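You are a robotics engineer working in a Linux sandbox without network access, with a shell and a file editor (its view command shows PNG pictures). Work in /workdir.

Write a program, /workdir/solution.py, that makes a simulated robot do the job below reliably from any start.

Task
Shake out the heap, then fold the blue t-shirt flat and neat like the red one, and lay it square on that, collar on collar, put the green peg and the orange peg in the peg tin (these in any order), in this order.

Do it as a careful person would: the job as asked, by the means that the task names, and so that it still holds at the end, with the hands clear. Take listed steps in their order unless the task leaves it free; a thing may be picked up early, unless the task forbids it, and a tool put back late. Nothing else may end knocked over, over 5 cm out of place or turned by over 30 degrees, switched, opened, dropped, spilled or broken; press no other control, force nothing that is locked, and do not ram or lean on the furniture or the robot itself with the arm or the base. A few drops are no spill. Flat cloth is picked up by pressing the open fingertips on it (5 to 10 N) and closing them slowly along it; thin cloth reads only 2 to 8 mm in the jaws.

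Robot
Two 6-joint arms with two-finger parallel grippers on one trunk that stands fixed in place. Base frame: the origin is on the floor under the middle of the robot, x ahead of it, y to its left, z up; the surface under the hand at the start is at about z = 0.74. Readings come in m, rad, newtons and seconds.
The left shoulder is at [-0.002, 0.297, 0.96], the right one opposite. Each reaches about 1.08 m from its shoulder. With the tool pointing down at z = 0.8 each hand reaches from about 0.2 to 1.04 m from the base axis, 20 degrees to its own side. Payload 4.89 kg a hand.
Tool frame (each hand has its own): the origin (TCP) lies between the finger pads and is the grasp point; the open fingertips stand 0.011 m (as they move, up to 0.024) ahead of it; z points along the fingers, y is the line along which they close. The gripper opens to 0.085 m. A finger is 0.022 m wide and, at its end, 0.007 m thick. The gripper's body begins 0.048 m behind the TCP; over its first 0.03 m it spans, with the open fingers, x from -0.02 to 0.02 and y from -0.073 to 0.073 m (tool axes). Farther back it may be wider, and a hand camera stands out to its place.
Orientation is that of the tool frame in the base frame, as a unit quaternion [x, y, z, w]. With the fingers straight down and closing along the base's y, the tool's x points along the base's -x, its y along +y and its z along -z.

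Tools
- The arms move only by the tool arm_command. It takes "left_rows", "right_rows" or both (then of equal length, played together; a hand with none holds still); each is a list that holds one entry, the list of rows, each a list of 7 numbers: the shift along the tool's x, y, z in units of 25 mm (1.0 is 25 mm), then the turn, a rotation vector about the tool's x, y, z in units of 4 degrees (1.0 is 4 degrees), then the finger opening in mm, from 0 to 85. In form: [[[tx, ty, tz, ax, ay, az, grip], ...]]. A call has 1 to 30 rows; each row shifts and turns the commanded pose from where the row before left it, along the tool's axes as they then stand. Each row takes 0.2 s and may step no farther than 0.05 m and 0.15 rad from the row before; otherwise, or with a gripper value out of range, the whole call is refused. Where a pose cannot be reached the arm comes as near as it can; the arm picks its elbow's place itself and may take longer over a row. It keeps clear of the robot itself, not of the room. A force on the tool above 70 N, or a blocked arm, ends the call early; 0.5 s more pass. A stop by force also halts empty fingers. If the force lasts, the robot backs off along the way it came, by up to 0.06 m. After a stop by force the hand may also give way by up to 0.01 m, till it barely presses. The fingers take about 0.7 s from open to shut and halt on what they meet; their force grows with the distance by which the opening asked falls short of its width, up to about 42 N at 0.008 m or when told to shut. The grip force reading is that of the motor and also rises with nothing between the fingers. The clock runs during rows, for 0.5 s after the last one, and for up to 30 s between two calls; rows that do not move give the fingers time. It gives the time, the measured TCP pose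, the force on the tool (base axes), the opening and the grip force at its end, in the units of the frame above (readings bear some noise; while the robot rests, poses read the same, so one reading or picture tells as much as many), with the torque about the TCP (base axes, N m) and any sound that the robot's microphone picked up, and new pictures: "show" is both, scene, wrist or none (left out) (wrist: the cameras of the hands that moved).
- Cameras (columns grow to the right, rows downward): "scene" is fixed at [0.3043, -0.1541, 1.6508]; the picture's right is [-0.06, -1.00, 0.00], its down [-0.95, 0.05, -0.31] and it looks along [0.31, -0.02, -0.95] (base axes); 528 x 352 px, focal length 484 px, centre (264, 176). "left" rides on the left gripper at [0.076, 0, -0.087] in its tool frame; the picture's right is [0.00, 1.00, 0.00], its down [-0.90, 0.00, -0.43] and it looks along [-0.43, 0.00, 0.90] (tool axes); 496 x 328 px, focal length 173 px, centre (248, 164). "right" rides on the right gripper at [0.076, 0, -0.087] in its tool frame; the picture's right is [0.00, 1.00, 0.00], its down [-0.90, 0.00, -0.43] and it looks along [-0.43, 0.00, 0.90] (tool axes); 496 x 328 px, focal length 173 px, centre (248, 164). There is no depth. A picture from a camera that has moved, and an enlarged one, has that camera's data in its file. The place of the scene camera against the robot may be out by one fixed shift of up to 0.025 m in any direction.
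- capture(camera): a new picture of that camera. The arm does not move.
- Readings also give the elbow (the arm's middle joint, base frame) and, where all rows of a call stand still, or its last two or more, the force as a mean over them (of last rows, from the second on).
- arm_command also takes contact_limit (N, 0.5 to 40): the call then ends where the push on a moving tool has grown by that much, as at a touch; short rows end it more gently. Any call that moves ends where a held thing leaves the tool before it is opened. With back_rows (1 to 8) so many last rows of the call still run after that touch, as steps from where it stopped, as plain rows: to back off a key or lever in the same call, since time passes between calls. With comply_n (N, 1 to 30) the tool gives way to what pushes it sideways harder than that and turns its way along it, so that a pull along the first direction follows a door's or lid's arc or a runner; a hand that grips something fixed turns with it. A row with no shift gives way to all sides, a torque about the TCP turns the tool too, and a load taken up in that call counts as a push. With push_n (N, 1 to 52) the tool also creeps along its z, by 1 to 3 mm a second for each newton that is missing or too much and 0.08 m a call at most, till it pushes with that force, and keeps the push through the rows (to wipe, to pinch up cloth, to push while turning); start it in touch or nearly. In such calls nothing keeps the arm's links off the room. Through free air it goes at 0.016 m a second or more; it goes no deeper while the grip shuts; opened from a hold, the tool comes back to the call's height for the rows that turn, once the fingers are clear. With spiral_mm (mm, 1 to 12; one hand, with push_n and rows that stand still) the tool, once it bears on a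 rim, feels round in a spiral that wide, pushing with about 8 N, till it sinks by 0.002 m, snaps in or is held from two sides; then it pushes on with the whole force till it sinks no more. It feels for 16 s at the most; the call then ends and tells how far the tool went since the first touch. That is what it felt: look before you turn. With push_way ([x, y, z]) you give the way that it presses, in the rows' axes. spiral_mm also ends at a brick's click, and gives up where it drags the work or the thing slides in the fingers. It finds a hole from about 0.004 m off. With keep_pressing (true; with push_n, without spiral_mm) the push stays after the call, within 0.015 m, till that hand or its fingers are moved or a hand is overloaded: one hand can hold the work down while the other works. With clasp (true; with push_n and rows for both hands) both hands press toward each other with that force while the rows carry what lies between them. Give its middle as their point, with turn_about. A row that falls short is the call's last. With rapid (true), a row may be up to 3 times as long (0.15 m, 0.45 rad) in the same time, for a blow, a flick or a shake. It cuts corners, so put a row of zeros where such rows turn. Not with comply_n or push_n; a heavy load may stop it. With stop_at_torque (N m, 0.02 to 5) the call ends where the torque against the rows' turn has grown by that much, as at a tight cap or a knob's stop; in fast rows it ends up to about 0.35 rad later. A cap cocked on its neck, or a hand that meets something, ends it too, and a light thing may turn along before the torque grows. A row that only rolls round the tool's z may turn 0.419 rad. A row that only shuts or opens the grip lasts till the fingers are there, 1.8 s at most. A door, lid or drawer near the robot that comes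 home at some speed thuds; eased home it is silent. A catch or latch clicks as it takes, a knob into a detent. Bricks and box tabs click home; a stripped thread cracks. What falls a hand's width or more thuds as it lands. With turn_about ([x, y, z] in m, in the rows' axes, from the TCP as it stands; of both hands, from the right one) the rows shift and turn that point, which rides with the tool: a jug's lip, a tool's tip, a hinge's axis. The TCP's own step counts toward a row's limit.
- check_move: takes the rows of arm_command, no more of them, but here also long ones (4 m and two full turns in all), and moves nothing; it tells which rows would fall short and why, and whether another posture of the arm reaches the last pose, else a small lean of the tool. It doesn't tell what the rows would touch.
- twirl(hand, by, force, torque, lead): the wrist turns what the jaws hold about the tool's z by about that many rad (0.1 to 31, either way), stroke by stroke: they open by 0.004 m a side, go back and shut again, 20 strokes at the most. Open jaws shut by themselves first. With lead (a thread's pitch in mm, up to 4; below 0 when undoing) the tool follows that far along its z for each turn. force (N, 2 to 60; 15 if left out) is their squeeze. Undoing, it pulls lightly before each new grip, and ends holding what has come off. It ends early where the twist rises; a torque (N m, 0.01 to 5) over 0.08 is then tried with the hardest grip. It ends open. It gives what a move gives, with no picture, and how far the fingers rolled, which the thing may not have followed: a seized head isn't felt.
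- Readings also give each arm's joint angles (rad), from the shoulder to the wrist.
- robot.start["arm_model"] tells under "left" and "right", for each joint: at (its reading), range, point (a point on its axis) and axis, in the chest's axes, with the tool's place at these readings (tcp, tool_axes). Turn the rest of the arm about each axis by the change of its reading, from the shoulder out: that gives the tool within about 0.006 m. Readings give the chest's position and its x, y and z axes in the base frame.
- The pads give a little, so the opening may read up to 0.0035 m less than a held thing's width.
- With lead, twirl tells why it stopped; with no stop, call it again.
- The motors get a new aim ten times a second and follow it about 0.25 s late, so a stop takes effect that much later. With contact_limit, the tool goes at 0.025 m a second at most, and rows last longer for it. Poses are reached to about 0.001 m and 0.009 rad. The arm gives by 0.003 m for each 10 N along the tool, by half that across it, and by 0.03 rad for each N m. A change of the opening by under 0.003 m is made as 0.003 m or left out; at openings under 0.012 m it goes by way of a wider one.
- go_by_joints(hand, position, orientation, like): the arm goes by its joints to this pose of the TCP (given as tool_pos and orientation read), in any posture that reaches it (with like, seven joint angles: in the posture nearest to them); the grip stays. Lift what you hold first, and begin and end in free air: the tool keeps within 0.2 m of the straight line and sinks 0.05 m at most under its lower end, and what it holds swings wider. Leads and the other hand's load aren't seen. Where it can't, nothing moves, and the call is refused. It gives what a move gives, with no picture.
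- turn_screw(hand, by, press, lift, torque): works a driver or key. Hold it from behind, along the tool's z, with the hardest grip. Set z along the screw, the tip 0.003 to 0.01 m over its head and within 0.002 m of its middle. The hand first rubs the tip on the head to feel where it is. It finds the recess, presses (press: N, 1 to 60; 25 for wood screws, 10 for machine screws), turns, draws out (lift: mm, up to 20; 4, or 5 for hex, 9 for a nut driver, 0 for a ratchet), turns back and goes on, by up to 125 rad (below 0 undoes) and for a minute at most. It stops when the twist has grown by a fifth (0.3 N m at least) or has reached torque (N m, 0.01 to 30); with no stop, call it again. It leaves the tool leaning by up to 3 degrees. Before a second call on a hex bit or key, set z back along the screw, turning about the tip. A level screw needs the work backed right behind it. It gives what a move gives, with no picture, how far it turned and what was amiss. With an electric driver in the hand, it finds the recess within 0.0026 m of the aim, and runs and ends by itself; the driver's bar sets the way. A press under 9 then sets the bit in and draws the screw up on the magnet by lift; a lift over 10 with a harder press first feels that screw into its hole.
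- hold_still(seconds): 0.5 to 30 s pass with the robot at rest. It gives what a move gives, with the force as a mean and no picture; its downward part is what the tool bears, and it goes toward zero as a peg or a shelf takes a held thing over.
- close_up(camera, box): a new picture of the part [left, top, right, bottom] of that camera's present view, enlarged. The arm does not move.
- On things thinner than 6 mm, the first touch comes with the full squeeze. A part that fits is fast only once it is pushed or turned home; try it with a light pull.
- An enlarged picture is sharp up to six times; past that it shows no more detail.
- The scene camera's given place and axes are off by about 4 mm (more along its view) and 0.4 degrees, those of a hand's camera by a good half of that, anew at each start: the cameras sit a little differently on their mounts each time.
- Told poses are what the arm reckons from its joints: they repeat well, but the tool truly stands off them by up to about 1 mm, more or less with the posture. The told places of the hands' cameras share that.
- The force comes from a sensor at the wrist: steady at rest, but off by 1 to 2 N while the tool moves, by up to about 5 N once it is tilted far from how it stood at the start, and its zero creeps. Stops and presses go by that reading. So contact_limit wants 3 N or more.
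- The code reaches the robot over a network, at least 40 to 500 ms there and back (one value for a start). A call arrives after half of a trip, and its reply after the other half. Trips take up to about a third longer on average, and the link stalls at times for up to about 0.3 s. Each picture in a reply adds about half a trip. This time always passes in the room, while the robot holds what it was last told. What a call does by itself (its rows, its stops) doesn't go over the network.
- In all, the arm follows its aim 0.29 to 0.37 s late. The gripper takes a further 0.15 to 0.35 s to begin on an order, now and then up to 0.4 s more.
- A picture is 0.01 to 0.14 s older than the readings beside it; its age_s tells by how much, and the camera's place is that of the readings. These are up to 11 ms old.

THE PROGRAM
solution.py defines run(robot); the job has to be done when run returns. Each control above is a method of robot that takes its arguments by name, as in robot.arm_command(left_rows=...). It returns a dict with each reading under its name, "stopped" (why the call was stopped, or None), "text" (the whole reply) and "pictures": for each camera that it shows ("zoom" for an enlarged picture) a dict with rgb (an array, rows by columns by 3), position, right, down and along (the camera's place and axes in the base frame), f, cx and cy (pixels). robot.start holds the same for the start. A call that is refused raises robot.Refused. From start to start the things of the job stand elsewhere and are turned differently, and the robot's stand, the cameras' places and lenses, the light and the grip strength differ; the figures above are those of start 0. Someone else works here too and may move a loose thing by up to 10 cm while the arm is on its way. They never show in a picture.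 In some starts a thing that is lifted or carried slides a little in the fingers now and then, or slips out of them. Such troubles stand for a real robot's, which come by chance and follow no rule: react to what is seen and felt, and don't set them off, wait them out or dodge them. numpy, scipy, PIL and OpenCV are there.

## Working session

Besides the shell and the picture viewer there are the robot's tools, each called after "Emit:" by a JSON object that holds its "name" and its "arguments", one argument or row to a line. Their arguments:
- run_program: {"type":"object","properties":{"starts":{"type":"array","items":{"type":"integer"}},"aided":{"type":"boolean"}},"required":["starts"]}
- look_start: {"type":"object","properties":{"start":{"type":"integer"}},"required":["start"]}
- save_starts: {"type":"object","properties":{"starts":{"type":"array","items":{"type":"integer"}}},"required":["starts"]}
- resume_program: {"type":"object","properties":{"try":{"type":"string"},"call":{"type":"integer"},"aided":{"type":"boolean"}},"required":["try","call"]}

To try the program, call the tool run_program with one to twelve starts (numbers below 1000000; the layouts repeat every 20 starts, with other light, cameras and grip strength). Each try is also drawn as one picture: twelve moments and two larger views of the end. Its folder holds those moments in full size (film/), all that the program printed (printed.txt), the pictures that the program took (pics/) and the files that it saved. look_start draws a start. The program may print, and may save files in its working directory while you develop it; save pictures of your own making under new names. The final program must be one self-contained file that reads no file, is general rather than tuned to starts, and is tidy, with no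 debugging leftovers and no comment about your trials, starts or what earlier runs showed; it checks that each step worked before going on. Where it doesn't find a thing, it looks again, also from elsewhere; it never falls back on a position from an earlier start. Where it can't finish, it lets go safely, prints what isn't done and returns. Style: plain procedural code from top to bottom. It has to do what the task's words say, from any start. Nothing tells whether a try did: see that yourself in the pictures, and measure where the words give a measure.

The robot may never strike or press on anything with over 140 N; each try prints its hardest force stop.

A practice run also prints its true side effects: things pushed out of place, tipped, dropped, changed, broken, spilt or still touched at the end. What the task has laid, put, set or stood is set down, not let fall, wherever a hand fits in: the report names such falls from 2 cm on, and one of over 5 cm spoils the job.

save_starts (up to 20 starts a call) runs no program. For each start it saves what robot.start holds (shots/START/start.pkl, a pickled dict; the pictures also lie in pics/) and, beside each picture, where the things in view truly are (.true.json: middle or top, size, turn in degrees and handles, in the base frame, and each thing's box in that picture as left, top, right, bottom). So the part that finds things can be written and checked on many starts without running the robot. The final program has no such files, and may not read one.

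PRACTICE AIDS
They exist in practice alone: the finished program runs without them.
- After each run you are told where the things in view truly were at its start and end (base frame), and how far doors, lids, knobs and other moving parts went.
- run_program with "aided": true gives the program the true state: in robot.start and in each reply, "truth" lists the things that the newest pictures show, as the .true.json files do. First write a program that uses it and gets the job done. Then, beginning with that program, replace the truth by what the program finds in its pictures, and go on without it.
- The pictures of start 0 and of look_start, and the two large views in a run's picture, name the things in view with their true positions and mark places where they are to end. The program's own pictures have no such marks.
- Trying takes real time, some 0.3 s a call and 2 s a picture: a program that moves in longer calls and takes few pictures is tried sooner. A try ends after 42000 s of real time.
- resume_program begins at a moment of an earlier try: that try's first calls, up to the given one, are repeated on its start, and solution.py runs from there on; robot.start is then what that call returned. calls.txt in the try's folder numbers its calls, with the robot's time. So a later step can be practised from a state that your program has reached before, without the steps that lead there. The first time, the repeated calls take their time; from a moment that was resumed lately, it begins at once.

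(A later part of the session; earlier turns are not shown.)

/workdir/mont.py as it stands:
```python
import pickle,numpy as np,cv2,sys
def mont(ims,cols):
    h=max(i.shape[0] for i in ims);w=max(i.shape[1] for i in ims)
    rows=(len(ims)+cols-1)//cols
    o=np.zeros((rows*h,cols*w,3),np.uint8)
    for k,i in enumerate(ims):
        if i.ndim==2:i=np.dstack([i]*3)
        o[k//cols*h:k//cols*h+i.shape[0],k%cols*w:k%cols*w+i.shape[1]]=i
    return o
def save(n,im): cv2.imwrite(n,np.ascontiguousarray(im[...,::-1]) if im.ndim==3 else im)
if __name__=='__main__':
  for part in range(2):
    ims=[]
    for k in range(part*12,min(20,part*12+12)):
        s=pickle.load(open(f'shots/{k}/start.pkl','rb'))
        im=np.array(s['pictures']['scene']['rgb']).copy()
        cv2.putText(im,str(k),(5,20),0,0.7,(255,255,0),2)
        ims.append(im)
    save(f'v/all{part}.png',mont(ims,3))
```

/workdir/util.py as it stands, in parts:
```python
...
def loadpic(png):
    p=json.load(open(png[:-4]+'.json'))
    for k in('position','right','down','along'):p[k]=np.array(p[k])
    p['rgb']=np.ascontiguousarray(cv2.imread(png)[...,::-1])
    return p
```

View /workdir/v/a.png

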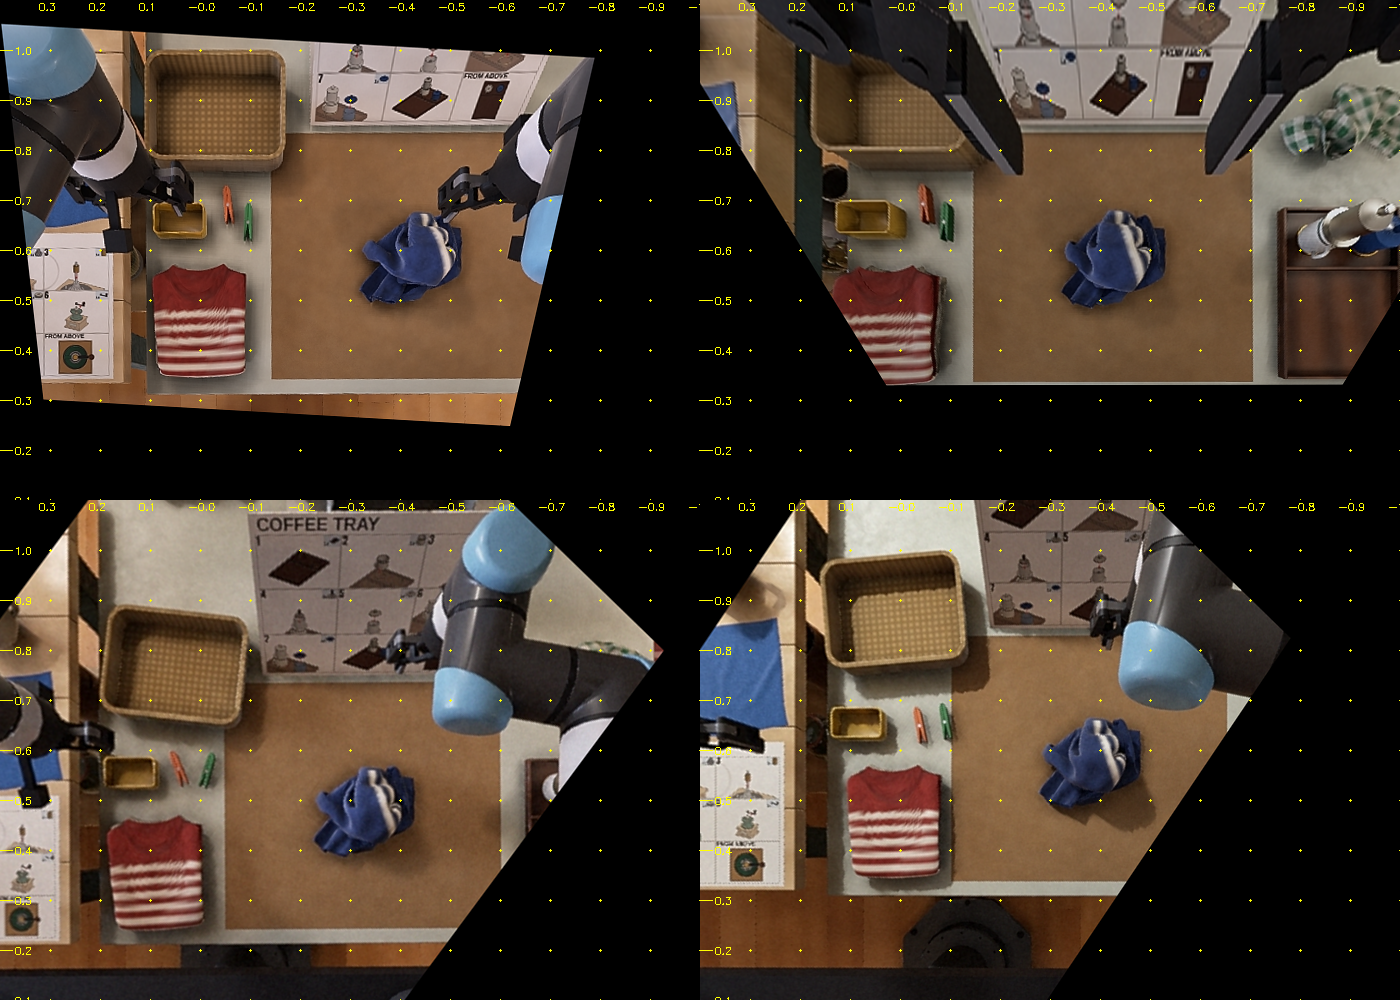

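```bash
cd /workdir; cat > lib0.py <<'E'
import time
import numpy as np, cv2
from scipy.spatial.transform import Rotation as Rot, Slerp
np.set_printoptions(precision=3,suppress=True,linewidth=200)
S={}
def init(robot):
    S['robot']=robot; S['r']=robot.start
    S['grip']={h:(85.0 if robot.start[h+'_opening']>0.075 else 0.0 if robot.start[h+'_opening']<0.02 else robot.start[h+'_opening']*1000) for h in('left','right')}
def pos(h): return np.array(S['r'][h+'_tool_pos'],float)
def rot(h): return Rot.from_quat(S['r'][h+'_orientation'])
def down(yaw=0,tilt=0,towards=0):
    """fingers down, closing along y turned by yaw; leaned by tilt so that the fingers point towards azimuth"""
    R=Rot.from_euler('z',yaw,degrees=True)*Rot.from_quat([0,1,0,0])
    a=np.radians(towards)
    return Rot.from_rotvec(np.radians(tilt)*np.array([np.sin(a),-np.cos(a),0]))*R
def note(r,tag=''):
    S['r']=r
    s=f"{tag} t={r['time_s']:.1f} "
    for h in('left','right'):
        s+=f"{h[0]}:{np.array(r[h+'_tool_pos'])} F{np.round(r[h+'_ft_force'],1)} o={r[h+'_opening']*1000:.1f} "
    print(s,r['stopped'] or '',f"[{time.time()%10000:.0f}]")
    return r
def torows(h,poses):
    p,R=pos(h),rot(h);rows=[]
    for q,Q,g in poses:
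        rows.append([*map(float,R.inv().apply(q-p)/0.025),*map(float,np.degrees((R.inv()*Q).as_rotvec())/4),float(g)])
        p,R=np.array(q,float),Q
    return rows
def play(paths,tag='',**kw):
    n=len(next(iter(paths.values())))
    for i in range(0,n,30):
        a={h+'_rows':[torows(h,P[i:i+30])] for h,P in paths.items()}
        k=dict(kw)
        if i+30<n:k.pop('show',None)
        r=note(S['robot'].arm_command(**a,**k),tag)
        for h,P in paths.items():S['grip'][h]=P[i:i+30][-1][2]
        if r['stopped']:break
    return r
def legs(goals,step=0.04,turn=0.13):
    """goals: {hand:[(p,R,grip)...]} waypoints"""
    cur={h:(pos(h),rot(h),S['grip'][h]) for h in goals};out={h:[] for h in goals}
    for j in range(len(next(iter(goals.values())))):
        nxt={}
        for h in goals:
            w=list(goals[h][j])+[None]*3
            nxt[h]=tuple(cur[h][i] if w[i] is None else (np.array(w[i],float) if i==0 else w[i]) for i in range(3))
        n=max(1,*[int(np.ceil(max(np.linalg.norm(nxt[h][0]-cur[h][0])/step,(cur[h][1].inv()*nxt[h][1]).magnitude()/turn))) for h in goals])
        for h in goals:
            d=(cur[h][1].inv()*nxt[h][1]).as_rotvec()
            for i in range(1,n+1):
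                out[h].append((cur[h][0]+(nxt[h][0]-cur[h][0])*i/n,cur[h][1]*Rot.from_rotvec(d*i/n),nxt[h][2]))
        cur=nxt
    return out
def go(h,p=None,R=None,g=None,step=0.04,**kw): return play(legs({h:[(p,R,g)]},step),**kw)
def via(h,ws,step=0.04,**kw): return play(legs({h:ws},step),**kw)
def both(L,Rr,step=0.04,**kw): return play(legs({'left':L,'right':Rr},step),**kw)
def truth(name='blue t-shirt',r=None):
    T=(r or S['r']).get('truth')
    if isinstance(T,dict):T=T['things']
    return next((o for o in T or [] if o['name']==name),None)
def snap(cam):
    r=S['robot'].capture(camera=cam)
    o=truth(r=r)
    if o:print('   ',cam,{k:v for k,v in o.items() if k not in('name','corners')})
    return r
E
cat > e.py <<'E'
def run(robot):
    init(robot)
    print(robot.start.keys())
    c=np.array(truth()['centre']);red=np.array(truth('folded red t-shirt')['centre'])
    r=both([((red[0]+0.02,red[1],0.93),down())],[((c[0]+0.02,c[1],0.95),down())],show='both')
    print(r['text'])
    r=robot.close_up(camera='left',box=[130,0,370,160])
    print(r.keys(),{k:v for k,v in r['pictures']['zoom'].items() if k!='rgb'},r['pictures']['zoom']['rgb'].shape)
    robot.close_up(camera='right',box=[130,40,370,200])
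    both([((0.45,0.1,1.1),down())],[((c[0],c[1],0.88),down())])
    go('right',(c[0],c[1],0.80),step=0.02,show='wrist')
    r=go('right',g=0);print(r['text'])
    r=go('right',(0.5,-0.35,1.3),step=0.03,show='both');print(truth())
    go('left',(0.45,0.15,1.05),down(-90,70,-90),show='both');print(truth())
    r=robot.hold_still(seconds=2);print(r['text'])
    snap('left')
E
cat lib0.py e.py > solution.py
```

```text
(no output)
```

Emit:
{"name": "run_program", "arguments": {
  "starts": [0],
  "aided": true
}}

```text
start 0: the program ran to its end; ended at 23 s after 10 calls; force stops 0; side effects: child tee is still touched; picture: runs/002_start0/film.png
truly, at the start (base frame, m): blue t-shirt middle [0.577, -0.431, 0.773], its own corners (two of the hem, then the upper outer ends) [[0.649, -0.424, 0.741], [0.59, -0.436, 0.741], [0.524, -0.335, 0.741], [0.621, -0.512, 0.741]], the middle of its top edge [0.504, -0.427, 0.742], 19% lying open; green peg middle [0.656, -0.099, 0.748], turned -2.0 degrees; peg tin top [0.655, 0.035, 0.744], turned -90.0 degrees; orange peg middle [0.691, -0.059, 0.748], turned 5.0 degrees; folded red t-shirt middle [0.456, -0.006, 0.771], turned -89.0 degrees; peg tin middle [0.655, 0.035, 0.757], turned -90.0 degrees; folded cream t-shirt middle [0.466, -0.002, 0.75], turned -91.0 degrees; blue rag middle [0.717, 0.242, 0.841], its own corners [[0.83, 0.153, 0.841], [0.808, 0.349, 0.841], [0.611, 0.328, 0.841], [0.633, 0.132, 0.841]], 100% lying open; spice mill leaflet middle [0.47, 0.325, 0.84], turned -90.0 degrees; wicker basket middle [0.86, -0.04, 0.77], turned -90.0 degrees; bean jug middle [0.904, 0.228, 0.896], turned -70.0 degrees; filter lid middle [0.62, -0.813, 0.855], turned -90.0 degrees
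truly, at the end (base frame, m): blue t-shirt middle [0.506, -0.353, 1.238], its own corners (two of the hem, then the upper outer ends) [[0.586, -0.336, 1.188], [0.535, -0.355, 1.21], [0.435, -0.29, 1.171], [0.577, -0.39, 1.095]], the middle of its top edge [0.437, -0.338, 1.193], 13% lying open; green peg middle [0.656, -0.099, 0.748], turned -2.0 degrees; peg tin top [0.655, 0.035, 0.744], turned -90.0 degrees; orange peg middle [0.691, -0.059, 0.748], turned 5.0 degrees; spice mill leaflet middle [0.47, 0.325, 0.84], turned -90.0 degrees; folded red t-shirt middle [0.456, -0.006, 0.771], turned -89.0 degrees; folded cream t-shirt middle [0.466, -0.002, 0.75], turned -91.0 degrees; blue rag middle [0.717, 0.242, 0.841], its own corners [[0.83, 0.153, 0.841], [0.808, 0.349, 0.841], [0.611, 0.328, 0.841], [0.633, 0.132, 0.841]], 100% lying open; peg tin middle [0.655, 0.035, 0.757], turned -90.0 degrees
 1.571, 0.417]
left_elbow: [0.0539, 0.4151, 1.3852]
right_tool_pos: [0.5765, -0.4308, 0.7997]
right_orientation: [0.004, 1.0, -0.001, 0.002]
right_ft_force: [0.2, 0.1, 0.9]
right_mean force: [0.22, 0.14, 1.06]
right_moment: [-0.04, 0.07, 0.01]
right_opening: 0.0108
right_gripper_force: 41.7
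right_joint angles: [-0.283, 0.387, 0.0, 2.105, 2.499, 1.571, -0.276]
right_elbow: [0.2159, -0.4578, 1.354]
right joints allow a turn about the tool's z of: [3.316, -2.793]
chest position: [0.0, 0.0, 0.96]
chest axes: [[1.0, 0.0, 0.0], [0.0, 1.0, 0.0], [0.0, 0.0, 1.0]]
 t=15.7 l:[0.451 0.1   1.099] F[ 0.3 -0.1 -0.2] o=85.3 r:[ 0.498 -0.351  1.3  ] F[ 0.4  0.  -0.7] o=10.8   [682]
{'name': 'blue t-shirt', 'centre': [0.506, -0.353, 1.238], 'corners': [[0.427, -0.363, 1.215], [0.595, -0.397, 1.102], [0.584, -0.315, 1.208], [0.427, -0.279, 1.178]], 'top_z': 1.338, 'own_corners': [[0.586, -0.336, 1.188], [0.535, -0.355, 1.21], [0.435, -0.29, 1.171], [0.575, -0.39, 1.095]], 'lies_open': 0.13, 'neck': [0.437, -0.338, 1.193]}
 t=19.7 l:[0.45 0.15 1.05] F[ 1.9 -0.7 -0.2] o=85.3 r:[ 0.499 -0.351  1.3  ] F[-0.1  0.2 -0.9] o=10.8   [863]
{'name': 'blue t-shirt', 'centre': [0.506, -0.353, 1.238], 'corners': [[0.404, -0.331, 1.253], [0.596, -0.396, 1.102], [0.585, -0.315, 1.208], [0.427, -0.279, 1.178]], 'top_z': 1.338, 'own_corners': [[0.587, -0.336, 1.188], [0.535, -0.355, 1.21], [0.435, -0.29, 1.171], [0.576, -0.389, 1.095]], 'lies_open': 0.13, 'neck': [0.437, -0.338, 1.193]}
time_s: 22.6
left_tool_pos: [0.4501, 0.1503, 1.0505]
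left_orientation: [0.579, 0.579, -0.407, 0.404]
left_ft_force: [1.8, -0.7, 0.0]
left_mean force: [1.91, -0.84, -0.03]
left_moment: [0.17, 0.15, -0.36]
left_opening: 0.0853
left_gripper_force: 0.0
left_joint angles: [-0.239, -0.131, 0.0, 2.217, 1.501, 0.422, -2.196]
left_elbow: [0.008, 0.4, 1.3809]
right_tool_pos: [0.4988, -0.3508, 1.2996]
right_orientation: [0.004, 1.0, -0.001, 0.003]
right_ft_force: [-0.3, 0.2, -0.8]
right_mean force: [-0.04, -0.02, -0.72]
right_moment: [-0.03, -0.03, 0.0]
right_opening: 0.0108
right_gripper_force: 41.1
right_joint angles: [-0.15, -0.087, 0.0, 1.244, 1.162, 1.573, -0.143]
right_elbow: [0.0251, -0.4081, 1.3829]
chest position: [0.0, 0.0, 0.96]
chest axes: [[1.0, 0.0, 0.0], [0.0, 1.0, 0.0], [0.0, 0.0, 1.0]]
    left {'centre': [0.506, -0.353, 1.238], 'top_z': 1.338, 'own_corners': [[0.586, -0.336, 1.188], [0.535, -0.355, 1.21], [0.435, -0.29, 1.171], [0.577, -0.39, 1.095]], 'lies_open': 0.13, 'neck': [0.437, -0.338, 1.193]}
```

```bash
cd /workdir; ls -R runs/002_start0; cat runs/002_start0/calls.txt | cut -c1-200; grep -E '^ t=|dict_keys' runs/002_start0/printed.txt
```

```text
runs/002_start0:
calls.txt
film
film.png
pics
printed.txt
solution.py

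runs/002_start0/film:
00_0s.png
01_0s.png
02_2s.png
03_2s.png
04_11s.png
05_11s.png
06_16s.png
07_16s.png
08_20s.png
09_20s.png
10_23s.png
11_23s.png

runs/002_start0/pics:
000_left.json
000_left.png
000_right.json
000_right.png
000_scene.json
000_scene.png
001_left.json
001_left.png
001_right.json
001_right.png
001_scene.json
001_scene.png
002_zoom.json
002_zoom.png
003_zoom.json
003_zoom.png
005_right.json
005_right.png
008_right.json
008_right.png
008_scene.json
008_scene.png
009_left.json
009_left.png
009_scene.json
009_scene.png
011_left.json
011_left.png
1 1.6 s arm_command
2 2.1 s close_up
3 2.4 s close_up
4 4.6 s arm_command
5 6.4 s arm_command
6 11.2 s arm_command
7 15.7 s arm_command
8 19.7 s arm_command
9 22.6 s hold_still
10 22.8 s capture
dict_keys(['stopped', 'text', 'time_s', 'left_tool_pos', 'left_orientation', 'left_ft_force', 'left_moment', 'left_opening', 'left_gripper_force', 'left_joint angles', 'left_elbow', 'right_tool_pos', 'right_orientation', 'right_ft_force', 'right_moment', 'right_opening', 'right_gripper_force', 'right_joint angles', 'right_elbow', 'chest position', 'chest axes', 'truth', 'pictures', 'arm_model'])
 t=1.6 l:[ 0.476 -0.006  0.93 ] F[1.1 0.2 0.4] o=85.3 r:[ 0.597 -0.431  0.95 ] F[ 0.4 -0.1 -0.1] o=85.3   [285]
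dict_keys(['stopped', 'text', '2.05 times; it has an f, cx and cy of its own', 'truth', 'pictures']) {'position': array([ 0.4  , -0.006,  1.018]), 'right': array([ 0.,  1., -0.]), 'down': array([ 0.903, -0.   ,  0.43 ]), 'along': array([ 0.43 , -0.   , -0.903]), 'f': 354.8, 'cx': 243.9, 'cy': 336.2, 'age_s': 0.027} (328, 496, 3)
 t=4.6 l:[0.45  0.101 1.1  ] F[ 0.3 -0.4 -0.4] o=85.3 r:[ 0.578 -0.431  0.88 ] F[0.2 0.2 0.6] o=85.3   [294]
 t=6.4 l:[0.451 0.1   1.099] F[ 0.3 -0.1 -0.2] o=85.3 r:[ 0.577 -0.431  0.8  ] F[0.6 0.1 0.5] o=85.3   [317]
 t=11.2 l:[0.451 0.1   1.099] F[ 0.   0.  -0.2] o=85.3 r:[ 0.577 -0.431  0.8  ] F[0.2 0.1 0.9] o=10.8   [473]
 t=15.7 l:[0.451 0.1   1.099] F[ 0.3 -0.1 -0.2] o=85.3 r:[ 0.498 -0.351  1.3  ] F[ 0.4  0.  -0.7] o=10.8   [682]
 t=19.7 l:[0.45 0.15 1.05] F[ 1.9 -0.7 -0.2] o=85.3 r:[ 0.499 -0.351  1.3  ] F[-0.1  0.2 -0.9] o=10.8   [863]
```

View /workdir/runs/002_start0/film.png

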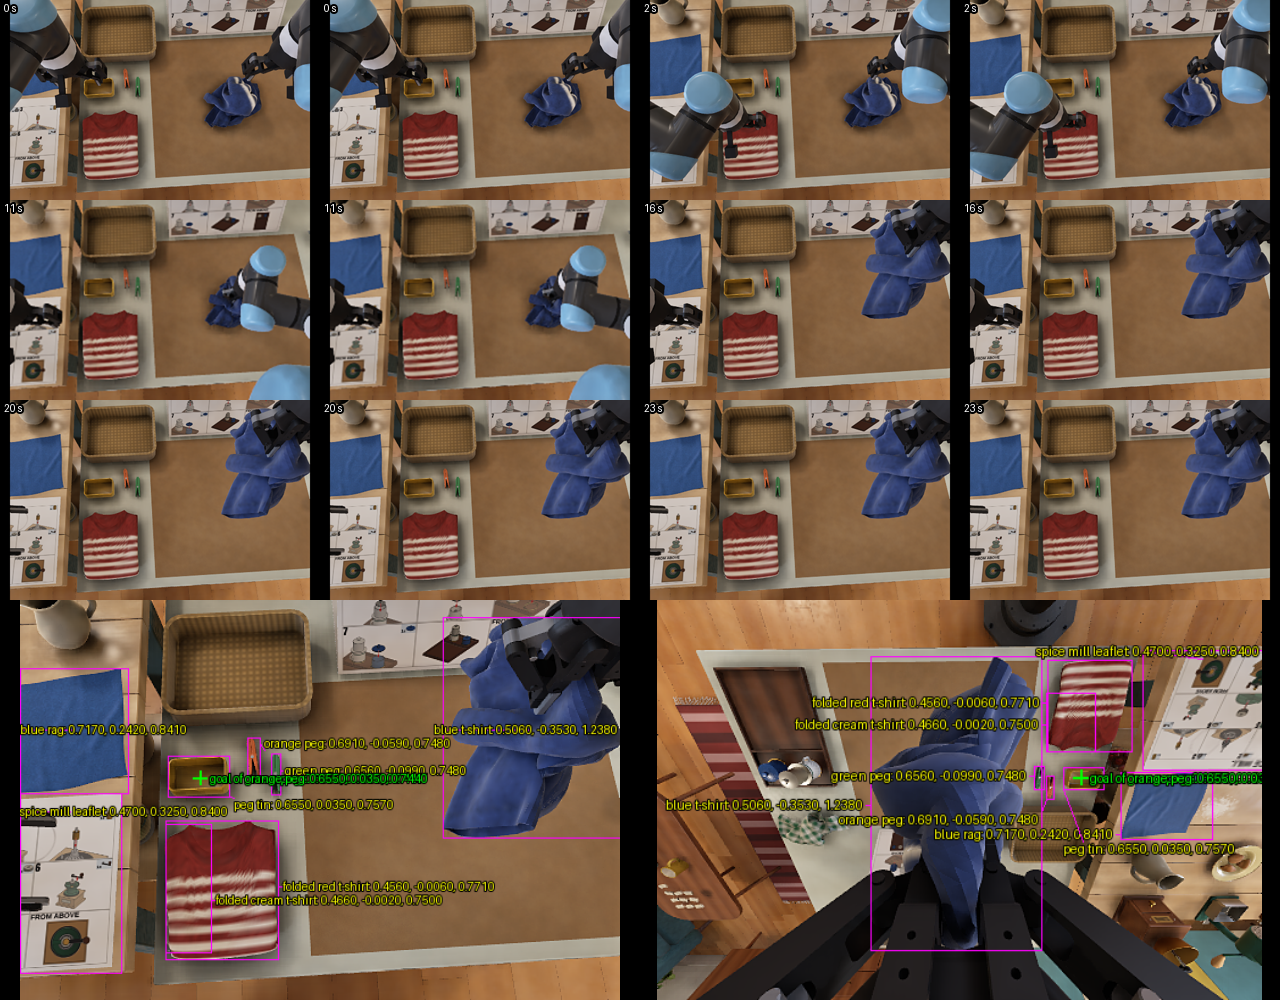

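```bash
cd /workdir; python3 - <<'E'
from util import *
d='runs/002_start0/pics/'
ims=[cv2.resize(loadpic(d+n+'.png')['rgb'],None,fx=1.5,fy=1.5,interpolation=cv2.INTER_CUBIC) for n in('002_zoom','003_zoom','005_right','008_right','011_left','001_left')]
save('v/a.png',mont(ims,2))
E
```

```text
(no output)
```

View /workdir/v/a.png

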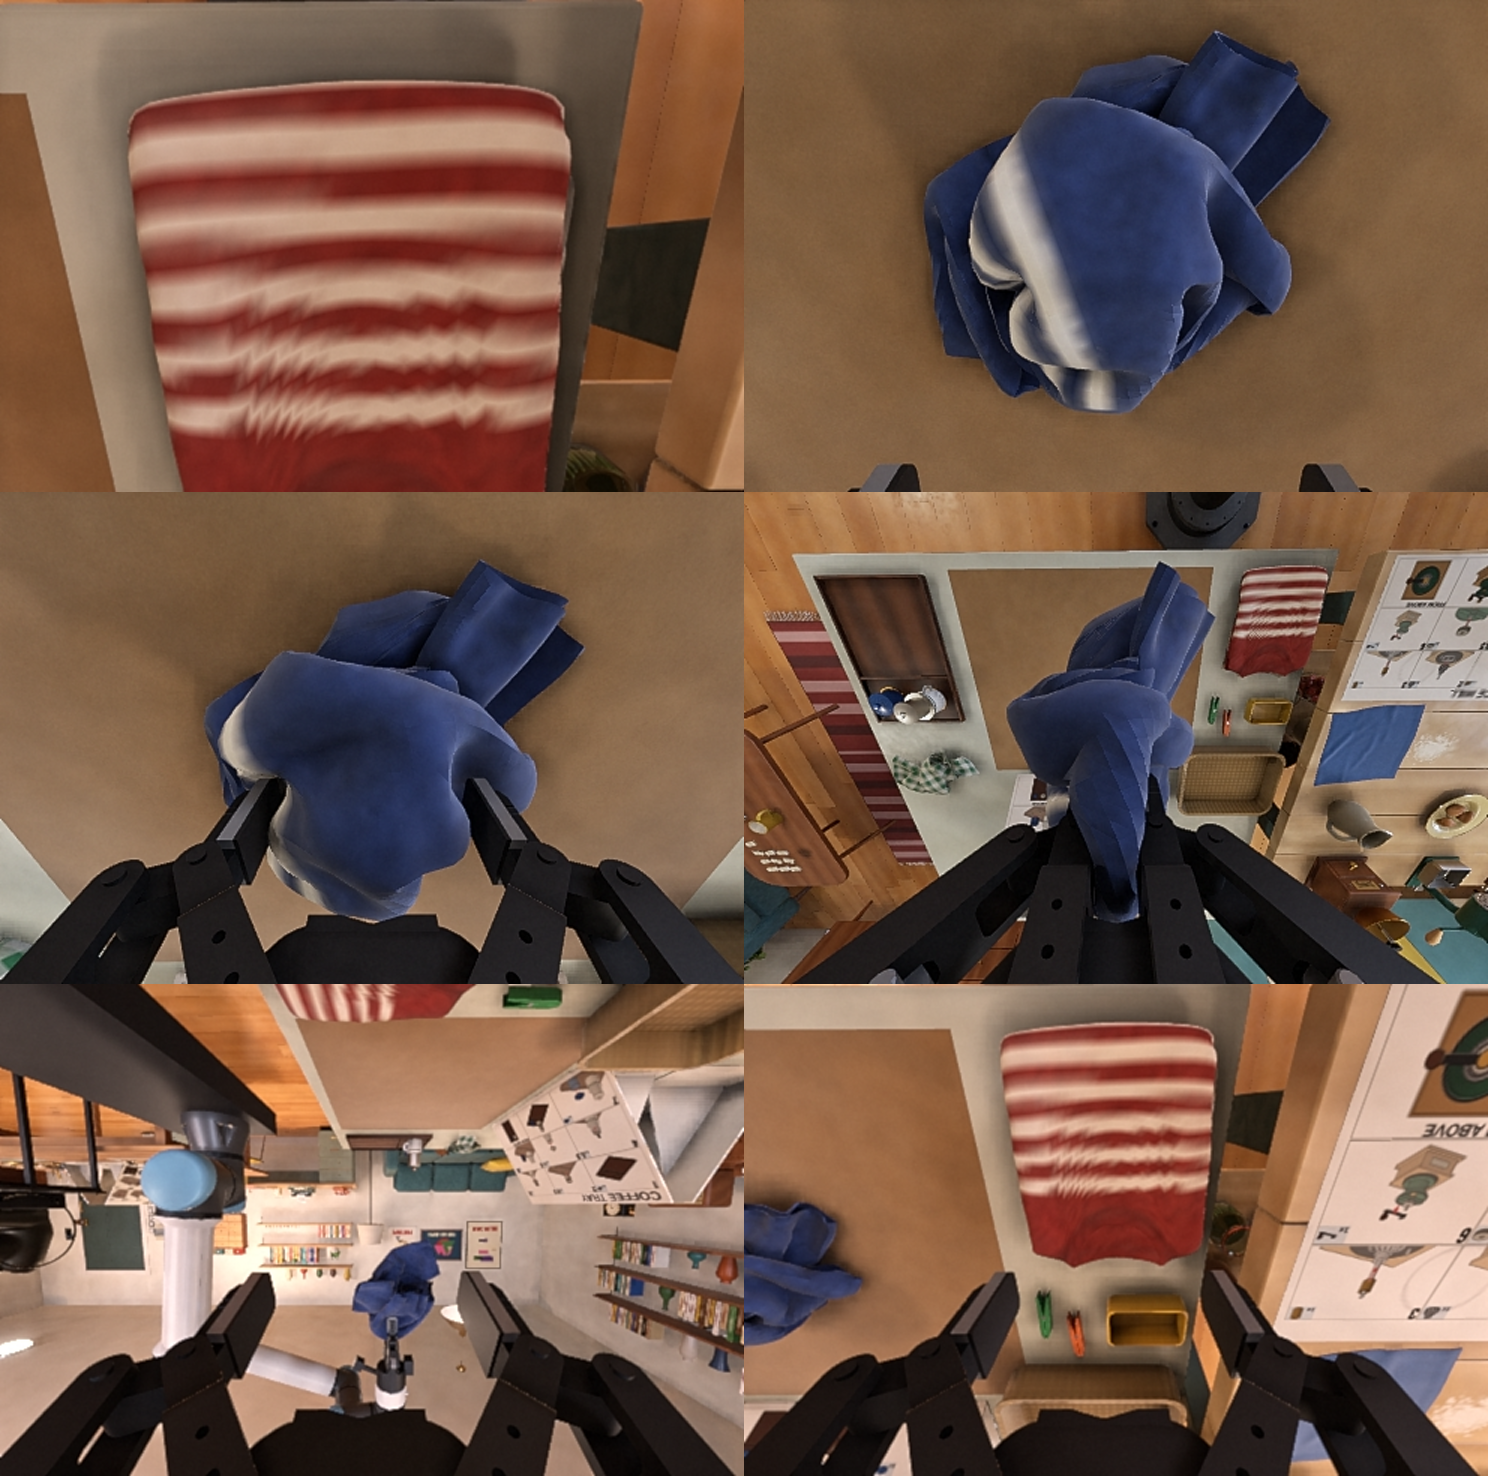

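```bash
cd /workdir; cat > mock.py <<'E'
"""kinematic stand-in for the robot: checks rows, reach, joint limits, rough clearances"""
import numpy as np,pickle,json,copy
from scipy.spatial.transform import Rotation as Rot
class Arm:
    def __init__(s,m):
        k=[0,1,3,4,5,6];s.k=k
        s.q0=np.array(m['at'])[k];s.P=np.array(m['point'])[k]+[0,0,0.96];s.A=np.array(m['axis'])[k];s.A/=np.linalg.norm(s.A,axis=1)[:,None]
        s.rng=np.array(m['range'])[k];s.tcp=np.array(m['tcp'])+[0,0,0.96];s.R0=Rot.from_matrix(np.array(m['tool_axes']).T).as_matrix();s.q=s.q0.copy()
    def fk(s,q):
        R=np.eye(3);t=np.zeros(3);Ps=[];As=[]
        for i in range(6):
            Ps.append(R@s.P[i]+t);As.append(R@s.A[i])
            a=s.A[i];th=q[i]-s.q0[i];K=np.array([[0,-a[2],a[1]],[a[2],0,-a[0]],[-a[1],a[0],0]])
            Q=np.eye(3)+np.sin(th)*K+(1-np.cos(th))*K@K
            t=t+R@(s.P[i]-Q@s.P[i]);R=R@Q
        return R@s.tcp+t,R@s.R0,np.array(Ps),np.array(As)
    def ik(s,p,R,q=None,it=40):
        q=(s.q if q is None else q).copy();R=R.as_matrix()
        for _ in range(it):
            t,Q,Ps,As=s.fk(q)
            e=np.r_[p-t,0.3*Rot.from_matrix(R@Q.T).as_rotvec()]
            if np.linalg.norm(e)<1e-5:break
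            J=np.r_[np.cross(As,t-Ps).T,0.3*As.T]
            d=J.T@np.linalg.solve(J@J.T+2e-4*np.eye(6),e);d*=min(1,0.3/max(1e-9,abs(d).max()))
            q=np.clip(q+d,s.rng[:,0],s.rng[:,1])
        return q,np.linalg.norm(e)
def segdist(a,b,c,d):
    t=np.linspace(0,1,12)[:,None];A=a+(b-a)*t;B=c+(d-c)*t
    return np.linalg.norm(A[:,None]-B[None],axis=2).min()
class Mock:
    class Refused(Exception):pass
    def __init__(s,k=0,start=None,verbose=True):
        s.start=start or pickle.load(open(f'/workdir/shots/{k}/start.pkl','rb'))
        s.truth=json.load(open(f'/workdir/shots/{k}/pics/000_scene.true.json'))['things']
        s.start['truth']=s.truth
        s.arm={h:Arm(s.start['arm_model'][h]) for h in('left','right')}
        s.pose={h:(np.array(s.start[h+'_tool_pos']),Rot.from_quat(s.start[h+'_orientation'])) for h in s.arm}
        s.g={h:85. for h in s.arm};s.t=0;s.n=0;s.warn=[];s.verbose=verbose
    def w(s,m):
        if (s.n,m[:14]) not in [(a,b[:14]) for a,b in s.warn]:
            s.warn.append((s.n,m))
            if s.verbose:print('   !!! call',s.n,m)
    def reply(s,cams=()):
        r={'stopped':None,'text':'','time_s':s.t,'truth':s.truth,'pictures':{c:s.picture(c) for c in cams}}
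        for h in s.arm:
            r[h+'_tool_pos']=list(s.pose[h][0]);r[h+'_orientation']=list(s.pose[h][1].as_quat());r[h+'_ft_force']=[0,0,0];r[h+'_mean force']=[0,0,0];r[h+'_opening']=max(s.g[h],4)/1000;r[h+'_gripper_force']=40
            r[h+'_joint angles']=list(np.insert(s.arm[h].q,2,0));r[h+'_moment']=[0,0,0]
        return r
    def picture(s,c): return s.start['pictures'][c]
    def links(s,h):
        t,Q,P,A=s.arm[h].fk(s.arm[h].q)
        fl=t-0.142*Q[:,2]
        return [(P[1],P[2],0.06),(P[2],P[3],0.05),(P[3],P[4],0.055),(P[4],P[5],0.055),(P[5],t-0.06*Q[:,2],0.045),(t-0.06*Q[:,2],t+0.01*Q[:,2],0.02),(t+Q@[0.076,0,-0.087],t+Q@[0.076,0,-0.11],0.022),(t+Q@[0,-0.045,-0.06],t+Q@[0,0.045,-0.06],0.022)]
    def check(s):
        L,R=s.links('left'),s.links('right')
        d=min(segdist(a,b,c,e)-r1-r2 for a,b,r1 in L[1:] for c,e,r2 in R[1:])
        if d<0.015:s.w(f'arms near each other {d:.3f}')
        tin=np.array(next(o for o in s.truth if o['name']=='peg tin' and 'centre' in o)['centre']);o=np.round((tin[:2]-[0.655,0.035])/0.05)*0.05
        for h,K in(('left',L),('right',R)):
            for j,(a,b,r) in enumerate(K):
                for p in a+(b-a)*np.linspace(0,1,8)[:,None]:
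                    x,y=p[:2]-o;z=p[2]-r
                    if j!=5 and x>0.3 and z<0.742:s.w(f'{h} link{j} table {z:.3f}')
                    if y+r>0.14 and x>0.3 and z<0.845:s.w(f'{h} link{j} side table {p}')
                    if -0.66-r<y<-0.22+r and z<1.01 and x+r>0.84+max(0,p[2]-0.74)*0.6:s.w(f'{h} link{j} leaflet {p}')
                    if y-r<-0.77 and x>0.5-r and z<0.88:s.w(f'{h} link{j} tray {p}')
                    if x+r>0.72 and -0.19-r<y<0.12+r and z<0.805:s.w(f'{h} link{j} basket {p}')
    def arm_command(s,left_rows=None,right_rows=None,show='none',rapid=False,**kw):
        s.n+=1
        rows={h:r[0] for h,r in(('left',left_rows),('right',right_rows)) if r is not None}
        json.dumps([rows,kw])
        n={len(r) for r in rows.values()};assert len(n)==1;n=n.pop();assert 1<=n<=30,n
        f=3 if rapid else 1
        for i in range(n):
            for h,R in rows.items():
                r=np.array(R[i]);t=r[:3]*0.025;a=np.radians(r[3:6]*4)
                assert np.linalg.norm(t)<=0.05*f+1e-9,(h,i,t)
                assert np.linalg.norm(a)<=0.15*f+1e-9 or (np.linalg.norm(a[:2])<1e-9 and np.linalg.norm(t)<1e-9 and abs(a[2])<=0.419),(h,i,a)
                assert 0<=r[6]<=85
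                p,Q=s.pose[h];p=p+Q.apply(t);Q=Q*Rot.from_rotvec(a);s.pose[h]=(p,Q);s.g[h]=r[6]
                q,e=s.arm[h].ik(p,Q)
                if e>0.001:s.w(f'{h} short of pose {p.round(3)} by {e:.3f} q={q.round(2)}')
                elif abs(q-s.arm[h].q).max()>0.45*f:s.w(f'{h} fast joint {(q-s.arm[h].q).round(2)} q={q.round(2)}')
                elif abs(np.sin(q[4]))<0.2:s.w(f'{h} wrist singular q={q.round(2)}')
                s.arm[h].q=q
            if i%2==0 or i==n-1:s.check()
        s.t+=0.2*n+0.8
        return s.reply({'both':['scene',*rows],'scene':['scene'],'wrist':list(rows)}.get(show,[]))
    def capture(s,camera): s.n+=1;s.t+=0.3;return s.reply([camera])
    def close_up(s,camera,box):
        s.n+=1;s.t+=0.3;r=s.reply([camera]);r['pictures']={'zoom':r['pictures'][camera]};return r
    def hold_still(s,seconds): s.n+=1;s.t+=seconds+0.3;return s.reply()
if __name__=='__main__':
    import sys,importlib
    for k in map(int,sys.argv[1:]):
        print('=====',k);import solution;importlib.reload(solution);m=Mock(k);solution.run(m);print('time',m.t,'calls',m.n)
E
cat >> lib0.py <<'E'
TABLE=0.74
def tip(g):
    s=-0.094+g/2/57.15
    return 0.024-0.05715*(0.9956-np.sqrt(1-s*s))
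def pinch(hs,opening=40,n=7,rows=6,**kw):
    """hands stand just above the cloth; press and close"""
    P={h:[(pos(h),rot(h),g) for g in [opening]*3+list(np.linspace(opening,0,rows+1)[1:])+[0]] for h in hs}
    return play(P,'pinch',push_n=n,**kw)
def shake(hs,d,times=3,**kw):
    d=np.array(d,float)
    P={h:[(pos(h)+d*k,rot(h),0) for k in [1,1,0,0]*times] for h in hs}
    return play(P,'shake',rapid=True,**kw)
def shake2(hs,d,times=3,**kw):
    d=np.array(d,float)
    P={h:[(pos(h)+d*k,rot(h),0) for k in [1,0]*times] for h in hs}
    return play(P,'shake2',rapid=True,**kw)
def tr():
    o=truth()
    if o:print('      ',{k:v for k,v in o.items() if k not in('name','corners','box')})
def which(table):
    return table[tuple(np.round(S['robot'].start['left_tool_pos'][:2],2))]
def side(yaw=0,tilt=90):
    """left hand pointing to the right with its camera on top"""
    return down(90,tilt,-90+yaw) if yaw==0 else Rot.from_euler('z',yaw,degrees=True)*down(90,tilt,-90)
E
cat > e.py <<'E'
def run(robot):
    init(robot)
    v=which({(0.58,0.19):1,(0.54,0.15):2,(0.55,0.12):3,(0.54,0.16):4})
    o=truth();c=np.array(o['centre']);oc=np.array(o['own_corners'])
    sg=np.sign(oc[2][1]-c[1])
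    m=np.array([c[0]+0.005*sg+0.003,c[1]+0.006*sg,0])
    print('variant',v,m)
    z=TABLE+tip(40)+0.008
    LOOK=down(90,60,-90)
    if v in(1,4):
        if v==1:
            p=c+sg*np.array([-0.052,0.072,0]);R=down(35)
        else:
            p=c.copy();R=down()
        both([((m[0],m[1]+0.55,1.15),LOOK,85)],[((p[0],p[1],0.9),R,40)],step=0.045)
        if v==1:
            go('right',(p[0],p[1],z),show='wrist');pinch(['right'],show='wrist')
        else:
            go('right',(p[0],p[1],0.835));play({'right':[(pos('right'),rot('right'),g) for g in(30,20,10,0,0)]})
        top=np.array([m[0],m[1],1.42 if v==1 else 1.3])
        via('right',[((p[0],p[1],0.9),),(top,down(0,45,0))],step=0.048);snap('left')
        shake2(['right'],[0,0,-0.14],4);snap('left')
        shake(['right'],[0,0.14,0],2);snap('left')
        if v==1:
            via('right',[((m[0],m[1]+0.2,1.36),),((m[0],m[1]-0.27,0.8),down())],step=0.048,show='both');tr()
        return
    a,b=(oc[2],oc[3]) if sg>0 else (oc[3],oc[2])
    p1=c+sg*np.array([-0.052,0.072,0]);p2=c+sg*np.array([0.035,-0.076,0])
    pl,pr=(p1,p2) if sg>0 else (p2,p1)
    Rl,Rr=(down(35,20,-90),down(-70,20,90)) if sg>0 else (down(-70,20,-90),down(35,20,90))
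    Rl,Rr=(down(35),down(90,10,90)) if sg>0 else (down(90,10,-90),down(35))
    Rl,Rr=(down(35),down(-90,15,90)) if sg>0 else (down(90,15,-90),down(35))
    both([((pl[0],pl[1]+0.03,0.9),Rl,40),((pl[0],pl[1],z),)],[((pr[0],pr[1]-0.03,0.9),Rr,40),((pr[0],pr[1],z),)],step=0.045,show='wrist')
    pinch(['left','right'],show='wrist')
    Tl,Tr=Rot.from_euler('x',-40,degrees=True)*Rl,Rot.from_euler('x',40,degrees=True)*Rr
    both([((m[0],m[1]+0.17,1.25),Tl)],[((m[0],m[1]-0.17,1.25),Tr)],step=0.045,show='both');tr()
    shake2(['left','right'],[0,0,-0.14],3,show='scene');tr()
    both([((m[0],m[1]+0.21,1.25),)],[((m[0],m[1]-0.21,1.25),)],show='both');tr()
    shake(['left','right'],[-0.14,0,0],2,show='scene');tr()
    both([((m[0]+0.15,m[1]+0.21,1.2),),((m[0]-0.2,m[1]+0.21,0.8),)],[((m[0]+0.15,m[1]-0.21,1.2),),((m[0]-0.2,m[1]-0.21,0.8),)],step=0.045,show='both');tr()
E
cat lib0.py e.py > solution.py; python3 mock.py 3 10 11 1 | grep -E '!!!|===|time|Error'
```

```text
===== 3
time 22.500000000000004 calls 10
===== 10
   !!! call 7 left link1 side table [0.276 0.284 0.88 ]
   !!! call 7 left link2 side table [0.276 0.284 0.88 ]
time 19.200000000000003 calls 7
===== 11
time 19.4 calls 7
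===== 1
time 15.500000000000004 calls 9
```

```bash
cd /workdir; sed -i 's/((m\[0\]-0.2,m\[1\]+0.21,0.8),)/((m[0]-0.2,m[1]+0.21,0.8),Rot.from_euler("x",-15,degrees=True)*Rl)/; s/((m\[0\]-0.2,m\[1\]-0.21,0.8),)/((m[0]-0.2,m[1]-0.21,0.8),Rot.from_euler("x",15,degrees=True)*Rr)/' e.py; cat lib0.py e.py > solution.py; python3 mock.py 3 10 11 1 | grep -E '!!!|===|time|Error'
cat > watch.sh <<'E'
while true; do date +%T; ps -eo pid,pcpu,rss,etime,args --sort=-pcpu | head -6 | cut -c1-150; sleep 120; done
E
nohup bash watch.sh > watch.log 2>&1 &
```

```text
===== 3
time 22.500000000000004 calls 10
===== 10
time 19.200000000000003 calls 7
===== 11
time 19.4 calls 7
===== 1
time 15.500000000000004 calls 9
```

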